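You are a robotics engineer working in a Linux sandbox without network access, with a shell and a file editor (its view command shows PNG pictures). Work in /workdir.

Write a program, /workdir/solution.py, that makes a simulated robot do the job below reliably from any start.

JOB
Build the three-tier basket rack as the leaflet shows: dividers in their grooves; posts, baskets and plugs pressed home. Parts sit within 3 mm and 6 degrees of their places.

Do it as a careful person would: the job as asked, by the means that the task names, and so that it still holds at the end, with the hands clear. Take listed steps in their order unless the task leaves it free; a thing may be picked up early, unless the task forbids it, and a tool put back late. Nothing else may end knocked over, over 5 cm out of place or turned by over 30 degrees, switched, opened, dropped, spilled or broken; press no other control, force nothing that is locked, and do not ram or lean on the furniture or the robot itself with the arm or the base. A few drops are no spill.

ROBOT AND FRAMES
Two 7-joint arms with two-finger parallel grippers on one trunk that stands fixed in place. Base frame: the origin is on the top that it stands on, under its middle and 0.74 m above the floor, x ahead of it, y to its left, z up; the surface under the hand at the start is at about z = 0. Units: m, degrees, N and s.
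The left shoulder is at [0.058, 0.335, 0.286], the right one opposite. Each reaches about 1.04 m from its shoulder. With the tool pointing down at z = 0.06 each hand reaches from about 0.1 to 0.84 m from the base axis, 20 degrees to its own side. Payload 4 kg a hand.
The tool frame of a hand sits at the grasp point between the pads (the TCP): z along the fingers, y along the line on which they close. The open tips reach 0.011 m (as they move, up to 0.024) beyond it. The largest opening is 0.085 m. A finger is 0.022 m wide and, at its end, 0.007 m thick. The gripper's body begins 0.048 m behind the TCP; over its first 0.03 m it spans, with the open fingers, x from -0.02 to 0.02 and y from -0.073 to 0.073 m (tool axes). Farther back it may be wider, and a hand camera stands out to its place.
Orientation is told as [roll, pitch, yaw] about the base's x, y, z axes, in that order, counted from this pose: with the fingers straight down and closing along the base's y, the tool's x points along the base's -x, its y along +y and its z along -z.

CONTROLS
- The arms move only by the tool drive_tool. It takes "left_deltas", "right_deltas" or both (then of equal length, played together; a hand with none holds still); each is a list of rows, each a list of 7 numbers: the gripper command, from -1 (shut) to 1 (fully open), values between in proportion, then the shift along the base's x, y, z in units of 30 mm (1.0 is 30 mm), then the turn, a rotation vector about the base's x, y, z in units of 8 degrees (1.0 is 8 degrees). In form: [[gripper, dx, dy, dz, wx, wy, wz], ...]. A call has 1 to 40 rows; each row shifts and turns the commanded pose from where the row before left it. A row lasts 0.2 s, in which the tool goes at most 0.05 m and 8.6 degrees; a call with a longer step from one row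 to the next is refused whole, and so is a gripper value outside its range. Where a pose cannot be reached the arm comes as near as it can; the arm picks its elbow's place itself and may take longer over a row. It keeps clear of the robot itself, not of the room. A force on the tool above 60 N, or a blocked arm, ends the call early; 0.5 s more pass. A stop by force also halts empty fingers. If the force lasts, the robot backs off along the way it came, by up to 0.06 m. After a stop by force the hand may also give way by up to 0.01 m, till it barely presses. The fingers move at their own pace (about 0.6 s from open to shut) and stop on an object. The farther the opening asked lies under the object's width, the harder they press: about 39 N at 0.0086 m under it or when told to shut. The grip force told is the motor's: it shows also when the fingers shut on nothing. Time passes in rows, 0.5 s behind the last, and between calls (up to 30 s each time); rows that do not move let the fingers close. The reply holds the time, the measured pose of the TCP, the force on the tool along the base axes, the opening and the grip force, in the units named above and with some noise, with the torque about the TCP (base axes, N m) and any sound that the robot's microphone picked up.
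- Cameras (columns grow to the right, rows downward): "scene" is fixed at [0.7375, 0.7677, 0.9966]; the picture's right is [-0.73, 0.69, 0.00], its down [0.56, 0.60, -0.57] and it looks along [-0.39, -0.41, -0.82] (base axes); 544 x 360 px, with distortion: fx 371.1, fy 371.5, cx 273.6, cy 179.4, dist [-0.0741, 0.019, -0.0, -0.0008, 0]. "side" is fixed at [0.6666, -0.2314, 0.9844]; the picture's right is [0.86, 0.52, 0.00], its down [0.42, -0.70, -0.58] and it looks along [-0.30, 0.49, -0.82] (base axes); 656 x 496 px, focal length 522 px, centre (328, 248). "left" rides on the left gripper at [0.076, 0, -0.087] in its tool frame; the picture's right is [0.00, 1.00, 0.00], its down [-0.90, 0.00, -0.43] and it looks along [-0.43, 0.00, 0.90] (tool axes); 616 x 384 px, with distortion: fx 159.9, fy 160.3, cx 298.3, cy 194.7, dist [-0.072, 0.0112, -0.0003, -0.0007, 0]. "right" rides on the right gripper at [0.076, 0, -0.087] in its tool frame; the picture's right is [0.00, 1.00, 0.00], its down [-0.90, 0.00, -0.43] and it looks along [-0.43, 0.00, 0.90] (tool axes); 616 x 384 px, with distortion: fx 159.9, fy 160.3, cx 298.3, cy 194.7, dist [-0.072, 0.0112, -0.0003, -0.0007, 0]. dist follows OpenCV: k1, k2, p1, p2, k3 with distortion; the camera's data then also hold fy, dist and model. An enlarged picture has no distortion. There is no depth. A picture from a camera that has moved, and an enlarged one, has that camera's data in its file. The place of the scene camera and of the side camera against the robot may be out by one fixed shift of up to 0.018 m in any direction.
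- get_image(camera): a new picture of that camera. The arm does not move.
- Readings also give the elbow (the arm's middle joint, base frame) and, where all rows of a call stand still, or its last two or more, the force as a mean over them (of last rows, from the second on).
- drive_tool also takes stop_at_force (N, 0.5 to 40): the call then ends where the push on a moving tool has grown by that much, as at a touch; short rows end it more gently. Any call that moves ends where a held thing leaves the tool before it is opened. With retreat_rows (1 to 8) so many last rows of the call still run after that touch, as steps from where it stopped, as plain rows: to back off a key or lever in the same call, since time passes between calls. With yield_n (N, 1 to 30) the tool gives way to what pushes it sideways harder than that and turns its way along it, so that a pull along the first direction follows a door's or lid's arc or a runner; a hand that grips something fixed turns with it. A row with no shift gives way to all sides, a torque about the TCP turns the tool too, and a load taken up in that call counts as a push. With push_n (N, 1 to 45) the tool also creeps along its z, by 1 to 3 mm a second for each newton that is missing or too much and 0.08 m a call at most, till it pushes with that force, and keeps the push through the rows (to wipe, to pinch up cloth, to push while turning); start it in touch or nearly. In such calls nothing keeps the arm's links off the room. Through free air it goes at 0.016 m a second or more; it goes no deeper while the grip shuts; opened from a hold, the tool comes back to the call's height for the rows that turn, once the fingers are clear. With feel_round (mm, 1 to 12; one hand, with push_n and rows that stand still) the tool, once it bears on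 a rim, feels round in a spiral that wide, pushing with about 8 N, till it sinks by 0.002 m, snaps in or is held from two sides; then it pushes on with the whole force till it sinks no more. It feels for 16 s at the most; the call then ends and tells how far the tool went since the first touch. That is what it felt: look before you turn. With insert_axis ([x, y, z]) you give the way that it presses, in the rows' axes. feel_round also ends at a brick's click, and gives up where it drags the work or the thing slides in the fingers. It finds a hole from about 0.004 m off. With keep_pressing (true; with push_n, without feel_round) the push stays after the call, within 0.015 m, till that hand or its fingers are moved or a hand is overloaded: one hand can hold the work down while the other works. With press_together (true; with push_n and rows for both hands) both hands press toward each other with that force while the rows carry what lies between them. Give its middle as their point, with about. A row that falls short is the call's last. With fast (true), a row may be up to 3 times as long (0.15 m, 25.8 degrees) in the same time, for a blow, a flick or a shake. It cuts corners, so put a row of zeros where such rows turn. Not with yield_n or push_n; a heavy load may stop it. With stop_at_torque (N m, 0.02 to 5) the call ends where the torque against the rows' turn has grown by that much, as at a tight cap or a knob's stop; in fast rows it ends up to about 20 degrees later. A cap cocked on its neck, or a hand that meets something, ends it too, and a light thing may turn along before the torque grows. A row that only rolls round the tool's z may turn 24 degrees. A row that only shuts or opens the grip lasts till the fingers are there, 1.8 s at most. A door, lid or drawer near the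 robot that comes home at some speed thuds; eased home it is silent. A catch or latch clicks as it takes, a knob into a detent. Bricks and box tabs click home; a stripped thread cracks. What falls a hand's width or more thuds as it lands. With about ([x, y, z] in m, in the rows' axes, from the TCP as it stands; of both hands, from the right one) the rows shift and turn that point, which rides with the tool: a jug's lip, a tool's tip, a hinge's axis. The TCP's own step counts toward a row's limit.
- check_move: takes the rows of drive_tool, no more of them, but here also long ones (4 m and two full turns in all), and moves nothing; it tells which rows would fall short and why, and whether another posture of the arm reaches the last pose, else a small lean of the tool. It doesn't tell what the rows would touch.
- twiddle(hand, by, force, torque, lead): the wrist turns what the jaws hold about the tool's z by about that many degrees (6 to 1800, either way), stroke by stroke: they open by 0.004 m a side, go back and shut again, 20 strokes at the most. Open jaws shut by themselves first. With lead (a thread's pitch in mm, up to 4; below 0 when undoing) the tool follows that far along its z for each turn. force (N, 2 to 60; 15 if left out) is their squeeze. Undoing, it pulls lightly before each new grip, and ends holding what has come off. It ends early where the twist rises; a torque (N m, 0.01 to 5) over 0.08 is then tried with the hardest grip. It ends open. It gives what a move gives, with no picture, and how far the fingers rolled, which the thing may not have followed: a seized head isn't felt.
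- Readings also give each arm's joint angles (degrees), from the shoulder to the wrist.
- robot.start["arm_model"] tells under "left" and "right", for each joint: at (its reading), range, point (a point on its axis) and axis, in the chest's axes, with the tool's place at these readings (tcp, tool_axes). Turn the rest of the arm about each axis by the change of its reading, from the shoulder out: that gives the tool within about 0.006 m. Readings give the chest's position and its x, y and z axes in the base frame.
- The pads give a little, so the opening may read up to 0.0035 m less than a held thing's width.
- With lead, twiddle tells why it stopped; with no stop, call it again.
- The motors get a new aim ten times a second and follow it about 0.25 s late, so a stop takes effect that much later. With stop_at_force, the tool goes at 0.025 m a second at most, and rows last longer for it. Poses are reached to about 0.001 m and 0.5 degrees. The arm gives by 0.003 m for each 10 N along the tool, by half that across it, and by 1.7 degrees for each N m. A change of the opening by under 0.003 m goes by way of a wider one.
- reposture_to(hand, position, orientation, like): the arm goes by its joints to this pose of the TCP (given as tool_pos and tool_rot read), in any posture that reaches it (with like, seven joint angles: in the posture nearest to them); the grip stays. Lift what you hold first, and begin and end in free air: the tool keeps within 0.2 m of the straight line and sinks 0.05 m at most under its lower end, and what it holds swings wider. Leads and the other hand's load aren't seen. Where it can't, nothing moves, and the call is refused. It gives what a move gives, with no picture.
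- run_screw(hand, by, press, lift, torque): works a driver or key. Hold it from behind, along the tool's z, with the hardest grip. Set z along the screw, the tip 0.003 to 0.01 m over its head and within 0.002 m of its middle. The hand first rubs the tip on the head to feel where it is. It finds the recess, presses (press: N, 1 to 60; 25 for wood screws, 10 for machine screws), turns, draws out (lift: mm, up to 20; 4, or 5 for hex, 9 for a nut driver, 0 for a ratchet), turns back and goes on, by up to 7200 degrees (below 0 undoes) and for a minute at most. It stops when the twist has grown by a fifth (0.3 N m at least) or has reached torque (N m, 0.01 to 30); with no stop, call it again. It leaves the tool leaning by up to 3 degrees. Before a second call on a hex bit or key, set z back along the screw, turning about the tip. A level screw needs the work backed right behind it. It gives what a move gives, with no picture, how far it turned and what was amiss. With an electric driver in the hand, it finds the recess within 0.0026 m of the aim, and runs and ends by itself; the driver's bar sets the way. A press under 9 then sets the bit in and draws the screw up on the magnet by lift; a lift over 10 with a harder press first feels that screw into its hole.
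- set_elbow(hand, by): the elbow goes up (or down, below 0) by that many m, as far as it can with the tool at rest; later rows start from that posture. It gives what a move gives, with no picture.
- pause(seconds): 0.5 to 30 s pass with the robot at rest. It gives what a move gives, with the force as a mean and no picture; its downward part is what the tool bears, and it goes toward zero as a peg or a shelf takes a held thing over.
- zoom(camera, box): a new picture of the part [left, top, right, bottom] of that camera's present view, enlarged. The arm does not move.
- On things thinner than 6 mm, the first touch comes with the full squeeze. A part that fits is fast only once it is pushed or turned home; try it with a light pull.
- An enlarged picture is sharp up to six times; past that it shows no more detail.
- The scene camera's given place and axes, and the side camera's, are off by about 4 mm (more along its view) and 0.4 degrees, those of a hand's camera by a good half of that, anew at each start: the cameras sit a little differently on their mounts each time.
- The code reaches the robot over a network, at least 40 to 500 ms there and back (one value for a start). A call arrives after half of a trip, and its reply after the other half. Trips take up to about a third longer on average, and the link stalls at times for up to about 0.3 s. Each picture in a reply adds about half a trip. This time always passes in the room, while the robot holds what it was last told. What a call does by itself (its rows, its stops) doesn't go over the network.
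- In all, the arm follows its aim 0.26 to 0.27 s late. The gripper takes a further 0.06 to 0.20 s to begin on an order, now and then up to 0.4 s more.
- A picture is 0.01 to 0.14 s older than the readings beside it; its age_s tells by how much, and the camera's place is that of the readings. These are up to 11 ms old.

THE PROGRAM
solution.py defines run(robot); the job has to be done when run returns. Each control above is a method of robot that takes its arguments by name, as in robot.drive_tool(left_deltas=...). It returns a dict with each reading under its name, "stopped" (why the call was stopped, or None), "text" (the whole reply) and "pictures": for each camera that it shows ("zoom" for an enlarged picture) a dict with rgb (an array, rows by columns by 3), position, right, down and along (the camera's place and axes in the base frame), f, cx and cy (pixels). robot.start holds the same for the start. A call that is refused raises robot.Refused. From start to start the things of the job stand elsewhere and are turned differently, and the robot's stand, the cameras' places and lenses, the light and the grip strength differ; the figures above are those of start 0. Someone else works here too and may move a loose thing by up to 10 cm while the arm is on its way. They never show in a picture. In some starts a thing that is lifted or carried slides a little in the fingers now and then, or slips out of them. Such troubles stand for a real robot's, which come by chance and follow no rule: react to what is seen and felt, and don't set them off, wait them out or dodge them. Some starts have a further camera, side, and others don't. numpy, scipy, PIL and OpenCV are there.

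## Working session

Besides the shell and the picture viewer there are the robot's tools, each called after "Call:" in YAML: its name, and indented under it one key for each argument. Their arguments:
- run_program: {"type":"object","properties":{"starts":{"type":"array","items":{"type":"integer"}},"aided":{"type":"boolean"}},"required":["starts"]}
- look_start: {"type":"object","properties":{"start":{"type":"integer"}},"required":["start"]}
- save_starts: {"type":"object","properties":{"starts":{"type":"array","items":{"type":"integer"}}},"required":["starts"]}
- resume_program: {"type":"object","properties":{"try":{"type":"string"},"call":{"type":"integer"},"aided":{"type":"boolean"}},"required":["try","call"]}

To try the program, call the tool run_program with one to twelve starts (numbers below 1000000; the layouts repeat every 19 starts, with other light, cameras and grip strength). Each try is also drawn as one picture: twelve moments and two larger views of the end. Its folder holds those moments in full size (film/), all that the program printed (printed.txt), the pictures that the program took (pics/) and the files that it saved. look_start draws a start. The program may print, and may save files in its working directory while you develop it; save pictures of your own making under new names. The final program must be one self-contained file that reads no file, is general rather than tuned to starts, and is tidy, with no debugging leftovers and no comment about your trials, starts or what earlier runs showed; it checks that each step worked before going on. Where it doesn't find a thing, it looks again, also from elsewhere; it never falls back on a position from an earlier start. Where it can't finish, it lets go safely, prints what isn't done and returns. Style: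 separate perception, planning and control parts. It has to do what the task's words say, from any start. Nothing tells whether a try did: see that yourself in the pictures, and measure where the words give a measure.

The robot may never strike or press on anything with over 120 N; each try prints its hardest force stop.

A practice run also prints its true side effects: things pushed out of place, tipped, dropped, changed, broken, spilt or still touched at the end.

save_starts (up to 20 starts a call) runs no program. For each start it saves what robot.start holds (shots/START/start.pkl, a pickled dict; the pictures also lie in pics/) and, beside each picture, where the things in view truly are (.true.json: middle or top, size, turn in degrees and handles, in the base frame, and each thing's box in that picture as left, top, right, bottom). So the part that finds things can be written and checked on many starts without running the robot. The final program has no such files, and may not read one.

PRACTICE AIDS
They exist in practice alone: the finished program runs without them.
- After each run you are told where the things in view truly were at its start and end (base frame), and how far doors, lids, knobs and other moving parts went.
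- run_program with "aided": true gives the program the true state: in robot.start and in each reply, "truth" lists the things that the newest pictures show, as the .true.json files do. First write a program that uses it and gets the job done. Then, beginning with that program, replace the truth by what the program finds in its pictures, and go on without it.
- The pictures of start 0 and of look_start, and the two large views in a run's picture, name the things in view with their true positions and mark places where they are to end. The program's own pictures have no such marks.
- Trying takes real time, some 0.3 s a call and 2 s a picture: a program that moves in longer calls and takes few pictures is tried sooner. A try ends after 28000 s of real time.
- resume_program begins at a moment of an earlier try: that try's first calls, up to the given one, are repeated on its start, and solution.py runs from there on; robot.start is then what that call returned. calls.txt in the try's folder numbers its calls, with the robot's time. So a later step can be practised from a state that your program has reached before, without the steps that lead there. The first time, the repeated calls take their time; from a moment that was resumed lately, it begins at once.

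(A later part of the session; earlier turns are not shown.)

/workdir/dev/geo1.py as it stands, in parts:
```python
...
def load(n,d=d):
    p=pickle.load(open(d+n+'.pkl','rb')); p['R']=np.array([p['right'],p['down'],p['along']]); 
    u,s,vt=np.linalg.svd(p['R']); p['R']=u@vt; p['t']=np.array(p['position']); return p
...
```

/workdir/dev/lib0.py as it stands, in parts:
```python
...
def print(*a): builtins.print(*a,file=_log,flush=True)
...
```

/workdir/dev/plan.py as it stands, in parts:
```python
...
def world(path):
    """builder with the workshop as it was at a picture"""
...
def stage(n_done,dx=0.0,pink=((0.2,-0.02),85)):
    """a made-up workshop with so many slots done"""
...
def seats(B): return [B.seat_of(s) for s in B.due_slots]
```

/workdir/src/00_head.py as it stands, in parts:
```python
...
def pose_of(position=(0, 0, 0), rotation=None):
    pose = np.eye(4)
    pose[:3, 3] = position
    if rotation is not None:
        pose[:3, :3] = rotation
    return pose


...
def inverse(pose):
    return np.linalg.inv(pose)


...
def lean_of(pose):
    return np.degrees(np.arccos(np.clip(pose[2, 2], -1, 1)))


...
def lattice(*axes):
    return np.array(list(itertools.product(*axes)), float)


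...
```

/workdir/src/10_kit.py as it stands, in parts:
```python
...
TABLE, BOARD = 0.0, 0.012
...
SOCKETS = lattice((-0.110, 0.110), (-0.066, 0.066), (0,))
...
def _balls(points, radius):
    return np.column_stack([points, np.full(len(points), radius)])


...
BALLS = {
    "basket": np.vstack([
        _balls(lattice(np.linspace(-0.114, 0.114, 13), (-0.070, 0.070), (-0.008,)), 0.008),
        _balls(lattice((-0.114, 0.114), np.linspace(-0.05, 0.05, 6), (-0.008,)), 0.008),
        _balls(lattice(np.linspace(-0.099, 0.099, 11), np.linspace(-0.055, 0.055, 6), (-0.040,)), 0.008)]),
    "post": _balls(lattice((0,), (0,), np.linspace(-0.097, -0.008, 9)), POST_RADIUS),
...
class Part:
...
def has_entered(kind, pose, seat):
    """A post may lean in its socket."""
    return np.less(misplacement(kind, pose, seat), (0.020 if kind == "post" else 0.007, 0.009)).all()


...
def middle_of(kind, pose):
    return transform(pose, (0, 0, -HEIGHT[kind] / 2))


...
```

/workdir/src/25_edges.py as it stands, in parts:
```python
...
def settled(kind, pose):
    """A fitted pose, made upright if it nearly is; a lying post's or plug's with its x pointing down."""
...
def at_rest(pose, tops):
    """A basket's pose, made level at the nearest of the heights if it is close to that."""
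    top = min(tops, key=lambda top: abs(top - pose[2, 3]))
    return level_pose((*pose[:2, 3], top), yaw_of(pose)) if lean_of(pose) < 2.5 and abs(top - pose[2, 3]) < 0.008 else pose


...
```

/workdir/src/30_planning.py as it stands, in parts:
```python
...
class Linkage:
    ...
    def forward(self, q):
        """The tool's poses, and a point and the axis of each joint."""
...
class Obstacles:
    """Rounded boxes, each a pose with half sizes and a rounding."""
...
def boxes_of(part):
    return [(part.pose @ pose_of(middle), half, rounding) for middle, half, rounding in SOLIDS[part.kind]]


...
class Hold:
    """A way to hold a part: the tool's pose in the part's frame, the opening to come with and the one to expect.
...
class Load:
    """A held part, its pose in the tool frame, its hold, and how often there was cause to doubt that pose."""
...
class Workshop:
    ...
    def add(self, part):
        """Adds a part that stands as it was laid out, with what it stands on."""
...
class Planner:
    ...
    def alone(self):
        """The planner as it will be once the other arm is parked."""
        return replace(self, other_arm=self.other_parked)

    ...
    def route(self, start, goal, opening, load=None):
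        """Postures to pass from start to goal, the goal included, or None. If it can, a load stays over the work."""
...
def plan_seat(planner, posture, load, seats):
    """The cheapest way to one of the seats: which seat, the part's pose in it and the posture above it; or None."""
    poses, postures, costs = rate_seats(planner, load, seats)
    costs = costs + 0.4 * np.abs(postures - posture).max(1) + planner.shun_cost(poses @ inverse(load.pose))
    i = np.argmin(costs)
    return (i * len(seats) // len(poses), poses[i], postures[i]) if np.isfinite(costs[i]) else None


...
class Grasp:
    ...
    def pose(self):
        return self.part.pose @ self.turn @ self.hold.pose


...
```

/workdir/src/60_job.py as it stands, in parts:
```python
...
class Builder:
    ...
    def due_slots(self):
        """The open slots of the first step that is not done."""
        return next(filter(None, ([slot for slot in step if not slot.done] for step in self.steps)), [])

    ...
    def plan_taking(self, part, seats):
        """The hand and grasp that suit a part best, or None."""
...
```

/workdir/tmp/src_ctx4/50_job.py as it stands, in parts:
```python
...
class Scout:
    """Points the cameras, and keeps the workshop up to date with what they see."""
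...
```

```bash
cd /workdir
cat > dev/fall.py <<'EOF'
"""crude physics: where do slipped parts come to rest?  -> tmp/rest_N.pk"""
exec(open('/workdir/dev/plan.py').read())
def ring(r,z,n=6,rad=0.001): return [((r-rad)*np.cos(a),(r-rad)*np.sin(a),z,rad) for a in np.arange(n)*2*np.pi/n]
BODY={'post':np.array([(0,0,z,.0085) for z in np.linspace(-.0085,-.085,14)]+ring(.0054,-.104)+ring(.0074,-.001)),
      'plug':np.array(ring(.0101,-.002,10,.002)+ring(.0101,-.0107,10)+ring(.0053,-.022)),
      'divider':np.array([(x*(w-.0015),0,z,.0015) for z,w in((-.0145,.0613),(-.0475,.0555)) for x in np.linspace(-1,1,25)]+[(s*w,0,z,.0015) for s in(-1,1) for z,w in zip(np.linspace(-.019,-.043,6),np.linspace(.059,.0555,6))]+[(x,0,-.0015,.0015) for x in np.linspace(-.013,.013,5)]+[(x,0,z,.0015) for x in np.linspace(-.05,.05,9) for z in(-.025,-.037)]),
      'basket':np.vstack([BALLS['basket'],_balls(lattice((-.11,.11),(-.066,.066),(-.012,)),.011),_balls(lattice(np.linspace(-.1,.1,11),(-.056,.056),(-.024,)),.008),_balls(lattice((-.101,.101),np.linspace(-.04,.04,5),(-.024,)),.008)])}
COM={'post':-.05,'plug':-.009,'divider':-.029,'basket':-.028}
GYR={'post':(.031,.031,.008),'plug':(.008,.008,.007),'divider':(.012,.035,.033),'basket':(.052,.077,.09)}
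def env(W):
    out=[(pose_of((0.28,0.3,BOARD-.05)),(.19,.45,.05),0),(pose_of((0.1,0.3,-.05)),(.405,.8,.05),0)]+W.fixtures
    for p in W.parts:
        if p.kind=='basket':
            S=[((0,s*.071,-.008),(.115,.007,.004),0) for s in(-1,1)]+[((s*.115,0,-.004),(.007,.078,.004),0) for s in(-1,1)]+[((0,s*.0635,-.026),(.11,.002,.022),0) for s in(-1,1)]+[((s*.108,0,-.024),(.002,.064,.024),0) for s in(-1,1)]+[((0,0,-.05),(.106,.06,.005),0)]
            S+=[((x,s*.058,-.028),(.003,.005,.018),0) for x in(-.04,0,.04) for s in(-1,1)]+[((*k[:2],-.011),(.004,.004,.003),.008) for k in SOCKETS]
            out+=[(p.pose@pose_of(m),h,r) for m,h,r in S]
        elif p.kind=='divider': out+=[(a,np.add(h,(0,.001,0)),r) for a,h,r in boxes_of(p)]
        elif p.kind!='ground': out+=boxes_of(p)
    return Obstacles(out)
def fall(kind,poses,vel,O,T=1.6,dt=0.0005):
    b=BODY[kind][:,:3]-(0,0,COM[kind]); r=BODY[kind][:,3]; I=np.array(GYR[kind])**2; size=np.linalg.norm(b,axis=1).max()+r.max()
    R=poses[:,:3,:3].copy(); x=poses[:,:3,3]+R[:,:,2]*COM[kind]; v=vel.copy(); w=np.random.default_rng(0).normal(0,.1,x.shape); live=np.arange(len(x)); calm=np.zeros(len(x))
    for step in range(int(T/dt)):
        if step%16==0:
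            calm=np.where((np.abs(v).max(1)<.004)&(np.abs(w).max(1)<.1),calm+1,0); live=np.flatnonzero((calm<8)&(x[:,2]>-.1))
            if not len(live): break
            o=np.abs(np.einsum('nbi,bij->nbj',x[live,None]-O.middles,O.turns))-O.halves
            n,k=np.nonzero(np.linalg.norm(np.maximum(o,0),axis=2)-O.roundings<size+.02); n=live[n]
            o=np.abs((x[n,None]+b@R[n].transpose(0,2,1)-O.middles[k,None])@O.turns[k])-O.halves[k,None]
            i,j=np.nonzero(np.linalg.norm(np.maximum(o,0),axis=2)-O.roundings[k,None]-r<.002+.009*(np.linalg.norm(v[n],axis=1)+size*np.linalg.norm(w[n],axis=1))[:,None]); n,k=n[i],k[i]
            Tk,Mk,Hk,Rk,bj=O.turns[k],O.middles[k],O.halves[k],O.roundings[k]+r[j],b[j]
        v[live,2]-=9.81*dt
        if len(n):
            a=np.einsum('nij,nj->ni',R[n],bj); l=np.einsum('ni,nij->nj',x[n]+a-Mk,Tk); o=np.abs(l)-Hk; op=np.maximum(o,0); d=np.linalg.norm(op,axis=1)
            pen=Rk-d-np.minimum(o.max(1),0); c=np.flatnonzero(pen>0)
            if len(c):
                N=np.einsum('nij,nj->ni',Tk[c],np.sign(l[c])*np.where(d[c,None]>0,op[c]/np.maximum(d[c,None],1e-12),o[c]==o[c].max(1,keepdims=True))); m=n[c]; A=a[c]-N*r[j[c],None]
                Iw=(R[m]/I)@R[m].transpose(0,2,1); cnt=np.bincount(m)[m]; em=lambda D:1/(1+np.einsum('ni,nij,nj->n',np.cross(A,D),Iw,np.cross(A,D)))
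                u=v[m]+np.cross(w[m],A); un=(u*N).sum(1); ut=u-un[:,None]*N; s=np.linalg.norm(ut,axis=1); D=ut/np.maximum(s,1e-9)[:,None]
                jn=np.maximum(np.minimum(pen[c]*100,.1)-un,0)*em(N)/cnt; J=jn[:,None]*N-D*np.minimum(.5*jn,s*em(D)/cnt)[:,None]
                np.add.at(v,m,J); np.add.at(w,m,np.einsum('nij,nj->ni',Iw,np.cross(A,J))); w[np.unique(m)]*=1-6*dt
        x[live]+=v[live]*dt; R[live]=Rotation.from_rotvec(w[live]*dt).as_matrix()@R[live]
    return np.array([pose_of(p-Q[:,2]*COM[kind],Q) for p,Q in zip(x,R)])
if __name__=='__main__':
  for n in eval(sys.argv[1]):
    t=time.time(); B=stage(n); s=B.due_slots[0]; W=B.workshop; part=Part(s.kind,W.vacant[-1].pose,s.colour); W.parts.append(part)
    h,g=B.plan_taking(part,seats(B)[:1]); arm=B.station.arms[h]; pl=arm.planner.alone(); L=Load(part,inverse(g.hold.pose),g.hold)
    _,_,q=plan_seat(pl,g.posture,L,seats(B)[:1]); route=np.array([g.posture]+pl.route(g.posture,q,g.hold.width,L)); W.parts.remove(part)
    dur=0.8+0.052*np.degrees(np.abs(np.diff(route,axis=0)).max(1)); rng=np.random.default_rng(n); N=60
    leg=rng.choice(len(dur),N,p=dur/dur.sum()); u=rng.random(N); f=lambda u:u*u*(3-2*u)
    at=lambda u:arm.linkage.forward(route[leg]+f(u)[:,None]*(route[leg+1]-route[leg]))[0]@L.pose
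    P=at(u); V=(at(u+.001)-P)[:,:3,3]/(.001*dur[leg,None]); E=fall(s.kind,P,V*rng.uniform(0.2,1,(N,1)),env(W))
    pickle.dump(E,open(f'/workdir/tmp/rest_{n}.pk','wb')); le=np.array([lean_of(e) for e in E]); z=E[:,2,3]
    print(n,s.name,h,f'floor {np.mean(z<-.03):.2f} upright {np.mean(le<3):.2f} flat {np.mean((abs(le-90)<4)&(z>-.03)):.2f} high {np.mean([middle_of(s.kind,e)[2]>.1 for e in E]):.2f} {time.time()-t:.0f}s',flush=True)
EOF
(OMP_NUM_THREADS=1 python dev/fall.py "range(0,18,2)" > tmp/f0.txt 2>&1 & OMP_NUM_THREADS=1 python dev/fall.py "range(1,18,2)" > tmp/f1.txt 2>&1; wait); sort -n tmp/f0.txt tmp/f1.txt
```

```text
0 divider on the blue basket left floor 0.00 upright 0.03 flat 0.73 high 0.00 2s
1 divider on the blue basket left floor 0.00 upright 0.00 flat 0.73 high 0.00 2s
2 post on the blue basket right floor 0.00 upright 0.50 flat 0.43 high 0.15 2s
3 post on the blue basket right floor 0.00 upright 0.35 flat 0.50 high 0.08 2s
4 post on the blue basket left floor 0.00 upright 0.35 flat 0.52 high 0.03 3s
5 post on the blue basket left floor 0.00 upright 0.27 flat 0.48 high 0.10 3s
6 pink basket on the blue basket right floor 0.00 upright 0.55 flat 0.00 high 0.48 2s
7 divider on the pink basket left floor 0.00 upright 0.00 flat 0.90 high 0.22 2s
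8 post on the pink basket right floor 0.00 upright 0.43 flat 0.55 high 0.12 2s
9 post on the pink basket right floor 0.00 upright 0.45 flat 0.55 high 0.05 2s
10 post on the pink basket left floor 0.02 upright 0.22 flat 0.68 high 0.02 2s
11 post on the pink basket left floor 0.07 upright 0.22 flat 0.48 high 0.50 2s
12 yellow basket on the pink basket left floor 0.00 upright 0.72 flat 0.00 high 0.25 2s
13 divider on the yellow basket left floor 0.00 upright 0.00 flat 0.72 high 0.25 2s
14 plug on the yellow basket right floor 0.00 upright 0.58 flat 0.13 high 0.08 1s
15 plug on the yellow basket right floor 0.00 upright 0.37 flat 0.13 high 0.47 1s
16 plug on the yellow basket left floor 0.03 upright 0.73 flat 0.00 high 0.08 1s
17 plug on the yellow basket left floor 0.28 upright 0.57 flat 0.03 high 0.25 3s
```

```bash
cd /workdir && cat > dev/cover.py <<'EOF'
"""planning coverage over the resting poses of dev/fall.py"""
exec(open('/workdir/dev/plan.py').read())
from multiprocessing import Pool
def one(a):
    n,i=a; E=pickle.load(open(f'/workdir/tmp/rest_{n}.pk','rb'))[i]
    if E[2,3]<-.03: return n,i,'floor',0,0
    t=time.time(); B=stage(n); s=B.due_slots[0]; part=Part(s.kind,at_rest(E,Scout.GROUND_TOPS) if s.kind=='basket' else settled(s.kind,E),s.colour,examined=True); B.workshop.parts.append(part)
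    if any(has_entered(s.kind,E,q) for q in seats(B)): return n,i,'in',0,0
    p=B.plan_taking(part,seats(B))
    return n,i,'none' if not p else ('pass' if p[1].hold.passing else 'direct')+p[0][0],p[1].cost if p else 0,time.time()-t
if __name__=='__main__':
    ns=list(eval(sys.argv[1])); N=int(sys.argv[2]) if len(sys.argv)>2 else 60
    with Pool(2) as P: R=P.map(one,[(n,i) for n in ns for i in range(N)],4)
    pickle.dump(R,open('/workdir/tmp/cover.pk','wb'))
    for n in ns:
        kind=stage(n).due_slots[0].kind; E=pickle.load(open(f'/workdir/tmp/rest_{n}.pk','rb')); r=[x for x in R if x[0]==n]
        print(n,kind,dict(Counter(x[2] for x in r)),f'time {np.mean([x[4] for x in r]):.1f}/{max(x[4] for x in r):.1f}')
        print('    ',' '.join(f'{x[1]}:{(middle_of(kind,E[x[1]])*1000).round().astype(int).tolist()}/{lean_of(E[x[1]]):.0f}'.replace(' ','') for x in r if x[2]=='none')[:600])
EOF
OMP_NUM_THREADS=1 python dev/cover.py "range(18)" 40
```

```text
0 divider {'passl': 17, 'none': 7, 'passr': 14, 'directr': 2} time 0.4/1.3
     3:[386,568,31]/90 9:[389,548,32]/38 15:[385,568,31]/90 20:[383,568,31]/90 21:[386,568,31]/90 28:[385,547,32]/37 37:[218,224,28]/90
1 divider {'passl': 25, 'passr': 9, 'none': 6} time 0.5/1.6
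     9:[218,376,28]/90 19:[230,371,50]/90 22:[248,334,54]/89 33:[385,613,31]/90 36:[384,593,32]/38 39:[254,339,55]/89
2 post {'directr': 22, 'directl': 3, 'passr': 12, 'passl': 2, 'none': 1} time 0.6/2.0
     34:[282,119,20]/90
3 post {'directr': 21, 'passl': 2, 'none': 10, 'passr': 7} time 0.7/2.0
     3:[165,122,20]/90 9:[149,128,20]/90 10:[156,125,20]/90 12:[142,138,20]/90 22:[208,122,20]/90 34:[128,133,20]/90 35:[191,133,20]/90 36:[166,124,20]/90 38:[205,127,20]/90 39:[302,49,20]/90
4 post {'passl': 6, 'directl': 21, 'directr': 1, 'passr': 8, 'none': 4} time 1.0/2.1
     7:[313,-141,20]/90 13:[319,424,20]/90 28:[290,-34,20]/90 31:[300,105,20]/90
5 post {'none': 8, 'passl': 11, 'passr': 4, 'directr': 10, 'directl': 7} time 1.0/2.0
     0:[209,367,35]/90 2:[292,-45,20]/90 5:[210,362,35]/90 7:[230,-173,8]/90 13:[206,375,35]/90 17:[198,379,55]/62 18:[176,390,63]/52 28:[193,-273,8]/90
6 basket {'none': 8, 'directl': 8, 'directr': 24} time 0.5/0.8
     0:[252,159,128]/69 1:[243,208,136]/64 5:[235,234,133]/56 11:[248,201,142]/71 14:[247,150,119]/62 15:[250,197,142]/73 27:[247,202,141]/69 29:[248,201,142]/71
7 divider {'passl': 27, 'none': 13} time 0.3/1.1
     3:[386,658,31]/90 4:[387,658,31]/90 10:[386,658,31]/91 12:[385,658,31]/90 20:[386,658,31]/90 21:[386,658,31]/90 23:[386,658,31]/90 25:[321,328,13]/90 30:[386,658,31]/90 31:[384,658,31]/90 33:[387,658,31]/90 35:[386,658,31]/90 36:[385,658,31]/90
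8 post {'passl': 11, 'directr': 12, 'passr': 7, 'directl': 10} time 0.6/1.2
     
9 post {'passr': 10, 'none': 8, 'passl': 5, 'directr': 15, 'directl': 2} time 0.5/1.8
     1:[218,147,20]/90 13:[44,326,10]/87 14:[195,127,20]/90 19:[217,121,20]/90 24:[173,144,20]/90 27:[151,136,20]/90 33:[1,267,8]/90 37:[17,213,8]/90
10 post {'directl': 14, 'passl': 10, 'directr': 3, 'passr': 7, 'none': 6} time 0.9/2.0
     10:[348,313,20]/90 12:[344,331,20]/90 17:[333,380,20]/90 23:[349,284,20]/90 31:[315,266,20]/90 33:[310,433,20]/90
11 post {'floor': 2, 'directl': 20, 'passr': 6, 'none': 7, 'passl': 5} time 0.9/2.0
     12:[211,282,140]/90 19:[223,377,140]/90 20:[247,246,140]/90 25:[211,348,140]/90 26:[330,284,20]/90 28:[209,271,140]/90 36:[9,376,8]/90
12 basket {'directl': 39, 'none': 1} time 0.4/0.7
     1:[212,657,36]/180
13 divider {'passl': 40} time 0.4/1.2
     
14 plug {'none': 4, 'directr': 23, 'directl': 8, 'passl': 1, 'passr': 4} time 0.6/3.4
     0:[343,76,22]/90 12:[320,-130,21]/68 27:[384,50,21]/68 39:[319,-54,22]/89
15 plug {'directl': 16, 'passr': 9, 'none': 11, 'passl': 1, 'directr': 3} time 0.7/2.0
     5:[431,218,22]/89 7:[315,219,21]/68 13:[186,260,247]/90 15:[256,252,246]/69 19:[250,251,246]/68 23:[248,269,247]/89 26:[312,207,23]/0 27:[202,233,246]/67 31:[203,255,246]/69 33:[306,205,23]/0 34:[222,249,246]/68
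16 plug {'passl': 4, 'directl': 34, 'floor': 1, 'none': 1} time 0.6/1.1
     34:[326,428,21]/68
17 plug {'directl': 18, 'floor': 12, 'none': 5, 'passl': 5} time 0.7/1.7
     3:[302,374,21]/68 13:[223,364,246]/69 14:[261,368,247]/90 15:[320,394,21]/68 39:[306,386,23]/0
```

```bash
cd /workdir && cat dev/ed.py; cp -r src tmp/src_022
for r in 021_start42 021_start47; do dev/ev runs/$r | head -40; done
```

```text
def edit(path,*pairs):
    path='/workdir/'+path; s=open(path).read()
    for old,new in pairs:
        if isinstance(old,tuple):
            i=s.index(old[0]); old=s[i:s.index(old[1],i+1)] if old[1] else s[i:]
        assert old in s,(path,old); s=s.replace(old,new,1)
    open(path,'w').write(s)
54: @DROP divider at [0.3239 0.3399 0.1582]
57: divider: the divider slipped from the fingers
172: @find None (805.0s)
194: @DROP divider at [0.3119 0.4122 0.145 ]
197: divider: the divider slipped from the fingers
206: @find divider [355.7 361.4 13.6] [92.5 -0.2 -0.3] (31.9s)
206: @choose_grasp ===== divider [0.3557 0.3614 0.0136] left hold 2.00 passing=True cost 2.24 (1.0s)
214: divider: the divider was missed: the fingers shut at 0 mm
223: @find divider [358.4 370.6 15. ] [89.7 0.1 1.6] (33.2s)
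223: @choose_grasp ===== divider [0.3584 0.3706 0.015 ] left hold 2.00 passing=True cost 5.16 (1.1s)
231: divider: the divider was missed: the fingers shut at 0 mm
240: @find divider [358. 367.6 15.5] [89.3 -0.2 0.4] (33.1s)
240: @choose_grasp ===== divider [0.358 0.3676 0.0155] left hold 2.00 passing=True cost 5.20 (1.8s)
247: divider: the divider was missed: the fingers shut at 0 mm
256: @find divider [356.8 362.5 15.1] [90.2 -0.2 -2.3] (32.0s)
256: @choose_grasp ===== divider [0.3568 0.3625 0.0151] left hold 2.00 passing=True cost 7.54 (1.7s)
263: divider: the divider was missed: the fingers shut at 0 mm
272: @find divider [355.8 361.9 13.2] [93. -0. -4.7] (34.8s)
272: @choose_grasp ===== divider [0.3558 0.3619 0.0132] left hold 2.00 passing=True cost 8.29 (1.5s)
279: divider: the divider was missed: the fingers shut at 0 mm
288: @find divider [358.2 369. 15.4] [89.5 -0.1 -4.7] (33.0s)
288: @choose_grasp ===== divider [0.3582 0.369 0.0154] left hold 3.47 passing=True cost 7.60 (1.7s)
294: @plan_offer [346.1 -84.1 294.6] [134.6 15.2 10.5] (3.0s)
342: @DROP post at [ 0.3531 -0.0565 0.2412]
345: post: the post slipped from the fingers
353: @find post [ 300.6 -149.3 21.2] [-180. 90. 88.1] (17.2s)
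379: @DROP post at [0.4089 0.112 0.2963]
382: post: the post slipped from the fingers
382: Stopped: time cap.
383: Not done: the post.
383: Not done: the post.
383: Not done: the pink basket.
383: Not done: the divider.
383: Not done: the post.
383: Not done: the post.
383: Not done: the post.
383: Not done: the post.
383: Not done: the yellow basket.
383: Not done: the divider.
383: Not done: the plug.
84: @DROP divider at [0.3648 0.4163 0.1647]
87: divider: the divider slipped from the fingers
96: @find divider [423. 353.9 15.3] [89.5 0.5 -6.9] (25.9s)
96: @choose_grasp ===== divider [0.423 0.3539 0.0153] left hold 2.00 passing=True cost 2.44 (1.4s)
103: @plan_offer [471. 140.5 291. ] [117.2 -47. -13.9] (2.2s)
142: @DROP divider at [0.2962 0.3978 0.1469]
145: divider: the divider slipped from the fingers
154: @find divider [374. 474. 15.] [ 89.9 1.2 128.2] (30.3s)
154: @choose_grasp ===== divider [0.374 0.474 0.015] left hold 2.00 passing=True cost 5.95 (2.2s)
161: @plan_offer [376.1 157.8 266.3] [-134.7 -6.2 177. ] (2.8s)
164: divider: the divider slipped from the fingers
172: @find divider [343.4 301.6 14.8] [ 89.6 0.2 -142.9] (28.8s)
172: @choose_grasp ===== divider [0.3434 0.3016 0.0148] left hold 3.47 passing=True cost 7.28 (1.6s)
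179: divider: the divider was missed: the fingers shut at 0 mm
187: @find divider [343.5 301.4 16.3] [ 87.8 1.5 -142.8] (28.8s)
187: @choose_grasp ===== divider [0.3435 0.3014 0.0163] left hold 3.47 passing=True cost 7.65 (1.9s)
196: divider: the divider was missed: the fingers shut at 0 mm
205: @find divider [335.6 305.6 15.4] [ 88.6 1.6 -137.9] (27.8s)
214: @DROP divider at [0.2937 0.3424 0.1928]
217: divider: the divider slipped from the fingers
341: @find None (790.6s)
348: @DROP divider at [0.3806 0.5576 0.1407]
351: divider: the divider slipped from the fingers
360: @find divider [379. 491.2 15. ] [89.5 -0. -0.3] (24.2s)
360: @choose_grasp ===== divider [0.379 0.4912 0.015 ] left hold 2.00 passing=True cost 2.86 (1.4s)
368: divider: the divider was missed: the fingers shut at 0 mm
368: Stopped: time cap.
369: Not done: the divider.
369: Not done: the post.
369: Not done: the post.
369: Not done: the post.
369: Not done: the post.
369: Not done: the pink basket.
369: Not done: the divider.
369: Not done: the post.
369: Not done: the post.
369: Not done: the post.
369: Not done: the post.
369: Not done: the yellow basket.
369: Not done: the divider.
```

```bash
cd /workdir; wc -l src/*.py; cat src/00_head.py src/10_kit.py
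```

```text
   120 src/00_head.py
   162 src/10_kit.py
   265 src/20_perception.py
   356 src/25_edges.py
   584 src/30_planning.py
   231 src/40_control.py
   242 src/50_scout.py
   356 src/60_job.py
  2316 total
"""Builds the three-tier basket rack.

The parts of this file, in order: the kit's measures, perception, planning, control and the job.
Poses are 4 x 4 matrices in the base frame; lengths are in m, angles in degrees unless named otherwise.
"""
import heapq
import itertools
from collections import Counter
from contextlib import contextmanager
from copy import copy
from dataclasses import dataclass, field, replace

import cv2
import numpy as np
from scipy.optimize import least_squares
from scipy.spatial.transform import Rotation

HANDS = ("left", "right")
UP = np.array([0.0, 0.0, 1.0])


class Trouble(Exception):
    """A step did not work."""


class Refusal(Trouble):
    """The robot would not begin a move."""


class Lost(Trouble):
    """A part is not where it was thought to be; it may be round the place."""

    def __init__(self, part, what, place=None):
        super().__init__(f"the {part.name} {what}")
        self.part, self.place = part, part.pose[:3, 3] if place is None else place


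class Hopeless(Exception):
    """The job cannot go on."""


# ======================================================================================
# Poses
# ======================================================================================

def pose_of(position=(0, 0, 0), rotation=None):
    pose = np.eye(4)
    pose[:3, 3] = position
    if rotation is not None:
        pose[:3, :3] = rotation
    return pose


def turned(axes, angles):
    return Rotation.from_euler(axes, angles, degrees=True).as_matrix()


def level_pose(position, yaw=0.0):
    return pose_of(position, turned("z", yaw))


FINGERS_DOWN = np.diag([-1.0, 1.0, -1.0])


def tool_pose(position, yaw=0.0, pitch=0.0, roll=0.0):
    return pose_of(position, turned("xyz", [roll, pitch, yaw]) @ FINGERS_DOWN)


def shifted(pose, shift):
    moved = pose.copy()
    moved[..., :3, 3] += shift
    return moved


def inverse(pose):
    return np.linalg.inv(pose)


def transform(pose, points):
    return np.asarray(points, float) @ pose[:3, :3].T + pose[:3, 3]


def nudged(pose, step):
    """The pose after a shift and a rotation vector (rad), both in its own axes."""
    return pose @ pose_of(step[:3], Rotation.from_rotvec(step[3:6]).as_matrix())


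def yaw_of(pose):
    return bearing_of(pose[:3, 0])


def lean_of(pose):
    return np.degrees(np.arccos(np.clip(pose[2, 2], -1, 1)))


def angle_between(a, b):
    return np.degrees(Rotation.from_matrix(a[:3, :3].T @ b[:3, :3]).magnitude())


def gap_between(a, b):
    return np.linalg.norm(a[:3, 3] - b[:3, 3])


def unit(vectors):
    vectors = np.asarray(vectors, float)
    return vectors / np.maximum(np.linalg.norm(vectors, axis=-1, keepdims=True), 1e-12)


def bearing_of(direction):
    return np.degrees(np.arctan2(direction[1], direction[0]))


def lattice(*axes):
    return np.array(list(itertools.product(*axes)), float)


def box_corners(middle, half):
    return np.asarray(middle, float) + lattice((-1, 1), (-1, 1), (-1, 1)) * half


# ======================================================================================
# The kit. Each part's frame sits in the middle of its top, z up, x along its long side.
# ======================================================================================

TABLE, BOARD = 0.0, 0.012
BLUE_TOP = BOARD + 0.060
RIM = (0.114, 0.068)
BASKET_HEIGHT = 0.048
SOCKETS = lattice((-0.110, 0.110), (-0.066, 0.066), (0,))
TIER = 0.105
POST_LENGTH, POST_RADIUS, SPIGOT = 0.105, 0.0085, 0.012
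DIVIDER_HEIGHT = 0.049
PLUG_HEIGHT, PLUG_RADIUS, PLUG_DOME = 0.023, 0.010, 0.0125
HEIGHT = {"basket": BASKET_HEIGHT, "post": POST_LENGTH, "divider": DIVIDER_HEIGHT, "plug": PLUG_HEIGHT}
COUNT = {"basket": 3, "post": 8, "divider": 4, "plug": 4}

# Room that the arms keep out of, as boxes (pose, half sizes, rounding): the pole between the arms and the walls;
# and, counted from the blue basket, the leaflet that leans behind the kit and the empty strip in front of it.
ROOM = [(pose_of((0, 0, 0.5)), (0.01, 0.01, 0.5), 0.05), (pose_of((-0.73, 0, 0)), (0.5, 2, 2), 0), (pose_of((0, 1.5, 0)), (2, 0.5, 2), 0)]
ROUND_KIT = [(pose_of((-0.183, 0.31, 0.068), turned("y", -25)), (0.01, 0.22, 0.16), 0),
             (pose_of((0.182, -0.115, -0.053)), (0.013, 0.086, 0.007), 0)]

# Solids as rounded boxes: middle, half sizes, rounding.
SOLIDS = {
    "basket": [((0, s * 0.071, -0.026), (0.115, 0.007, 0.022), 0) for s in (-1, 1)]
    + [((s * 0.115, 0, -0.024), (0.007, 0.078, 0.024), 0) for s in (-1, 1)]
    + [((0, 0, -0.046), (0.110, 0.066, 0.002), 0)],
    "post": [((0, 0, -POST_LENGTH / 2), (0, 0, POST_LENGTH / 2 - 0.006), POST_RADIUS)],
    "divider": [((0, 0, -0.031), (0.061, 0.0012, 0.018), 0), ((0, 0, -0.007), (0.018, 0.0012, 0.007), 0)],
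    "plug": [((0, 0, -PLUG_HEIGHT / 2), (0, 0, 0.003), PLUG_RADIUS)],
    "leg": [((0, 0, -0.030), (0, 0, 0.020), 0.009), ((0, 0, -0.056), (0.008, 0.008, 0), 0.006)],
    "post holder": [((0, 0, -0.101), (0.014, 0.024, 0.006), 0.001)],
    "divider holder": [((0, 0, -0.040), (0.027, 0.008, 0.009), 0)],
    "ground": [((0, 0, -0.05), (1.5, 1.5, 0.05), 0)],
}


def _balls(points, radius):
    return np.column_stack([points, np.full(len(points), radius)])


# The same solids as balls (x, y, z, radius), for a part that is carried.
BALLS = {
    "basket": np.vstack([
        _balls(lattice(np.linspace(-0.114, 0.114, 13), (-0.070, 0.070), (-0.008,)), 0.008),
        _balls(lattice((-0.114, 0.114), np.linspace(-0.05, 0.05, 6), (-0.008,)), 0.008),
        _balls(lattice(np.linspace(-0.099, 0.099, 11), np.linspace(-0.055, 0.055, 6), (-0.040,)), 0.008)]),
    "post": _balls(lattice((0,), (0,), np.linspace(-0.097, -0.008, 9)), POST_RADIUS),
    "divider": _balls(lattice(np.linspace(-0.057, 0.057, 11), (0,), (-0.045, -0.031, -0.017)), 0.004),
    "plug": _balls(lattice((0,), (0,), (-0.009, -0.014)), 0.009),
}


@dataclass(eq=False)
class Part:
    kind: str
    pose: np.ndarray
    colour: str = ""
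    fitted: bool = False
    examined: bool = False

    @property
    def name(self):
        return f"{self.colour} {self.kind}".strip()

    @property
    def fallen(self):
        return lean_of(self.pose) > 35


def symmetries_of(kind):
    return np.array([level_pose((0, 0, 0), yaw) for yaw in range(0, 360, 15 if kind in ("post", "plug") else 180)])


def turned_like(kind, pose, other):
    """Of the poses that are the same for the part, the one nearest to another."""
    return min(pose @ symmetries_of(kind), key=lambda option: angle_between(option, other))


def misplacement(kind, pose, seat):
    """The most that a part is off a seat to the side, and the most that it is too high or too low."""
    marks = {"basket": SOCKETS, "divider": lattice((-0.055, 0.055), (0,), (-0.013, -0.045))}.get(kind, [(0, 0, 0), -HEIGHT[kind] * UP])
    misses = transform(turned_like(kind, pose, seat), marks) - transform(seat, marks)
    return np.linalg.norm(misses[:, :2], axis=1).max(), np.abs(misses[:, 2]).max()


def is_home(kind, pose, seat):
    return np.less(misplacement(kind, pose, seat), (0.0045, 0.0025)).all()


def has_entered(kind, pose, seat):
    """A post may lean in its socket."""
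    return np.less(misplacement(kind, pose, seat), (0.020 if kind == "post" else 0.007, 0.009)).all()


def flipped(kind, pose):
    """The pose, end for end, in which a part looks most like it does in this one."""
    return pose @ pose_of({"post": -POST_LENGTH, "divider": -0.062, "plug": -0.0117}[kind] * UP, turned("x", 180))


def middle_of(kind, pose):
    return transform(pose, (0, 0, -HEIGHT[kind] / 2))


def corners_of(kind, pose, margin=0.0):
    """The corners of the boxes that hold a part."""
    return transform(pose, np.vstack([box_corners(middle, np.add(half, rounding + margin)) for middle, half, rounding in SOLIDS[kind]]))


def laid(kind, yaw, surface):
    """The pose of a part that lies over the origin: a divider on its face, another with its x down."""
    rotation = turned("z", yaw) @ turned("x" if kind == "divider" else "y", 90)
    rise = {"post": POST_RADIUS, "plug": PLUG_RADIUS, "divider": 0.0012}[kind]
    return pose_of((surface + rise) * UP + rotation[:, 2] * HEIGHT[kind] / 2, rotation)


def standing(kind, surface):
    """The poses, over the origin, in which a part may stand on a surface or in its holder."""
    top = surface + HEIGHT[kind] + (0.0025 if kind == "post" else 0)
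    return [level_pose(top * UP, yaw) for yaw in np.arange(0, 180, 7.5 if kind == "divider" else 180)]


def upside_down(kind, surface):
    return [pose_of(surface * UP, turned("y", 180))] if kind == "plug" else []


def lying(kind, surface):
    """The poses, over the origin, in which a part may lie after a fall."""
    return [laid(kind, yaw, surface) for yaw in np.arange(0, 360, 20 if kind == "plug" else 7.5)] + upside_down(kind, surface)


@dataclass(eq=False)
class Slot:
    """A part's place in the frame of the basket that bears it; the part that is in it, and whether that is known to be home."""
    kind: str
    base: str
    pose: np.ndarray
    colour: str = ""
    part: Part = None
    done: bool = False

    @property
    def name(self):
        return f"{self.colour} {self.kind} on the {self.base} basket".strip()


def leaflet():
    """The leaflet's steps after the first, which stands built; the slots of a step have no order."""
    def dividers(base, *places):
        return [Slot("divider", base, level_pose((x, 0, 0.004), 90)) for x in places]

    def corners(kind, base, rise):
        return [Slot(kind, base, pose_of(socket + rise * UP)) for socket in SOCKETS]

    def basket(colour, base):
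        return [Slot("basket", base, pose_of(TIER * UP), colour)]

    return [dividers("blue", -0.040, 0.040), corners("post", "blue", POST_LENGTH - SPIGOT), basket("pink", "blue"),
            dividers("pink", 0), corners("post", "pink", POST_LENGTH - SPIGOT), basket("yellow", "pink"),
            dividers("yellow", 0), corners("plug", "yellow", PLUG_DOME)]
```

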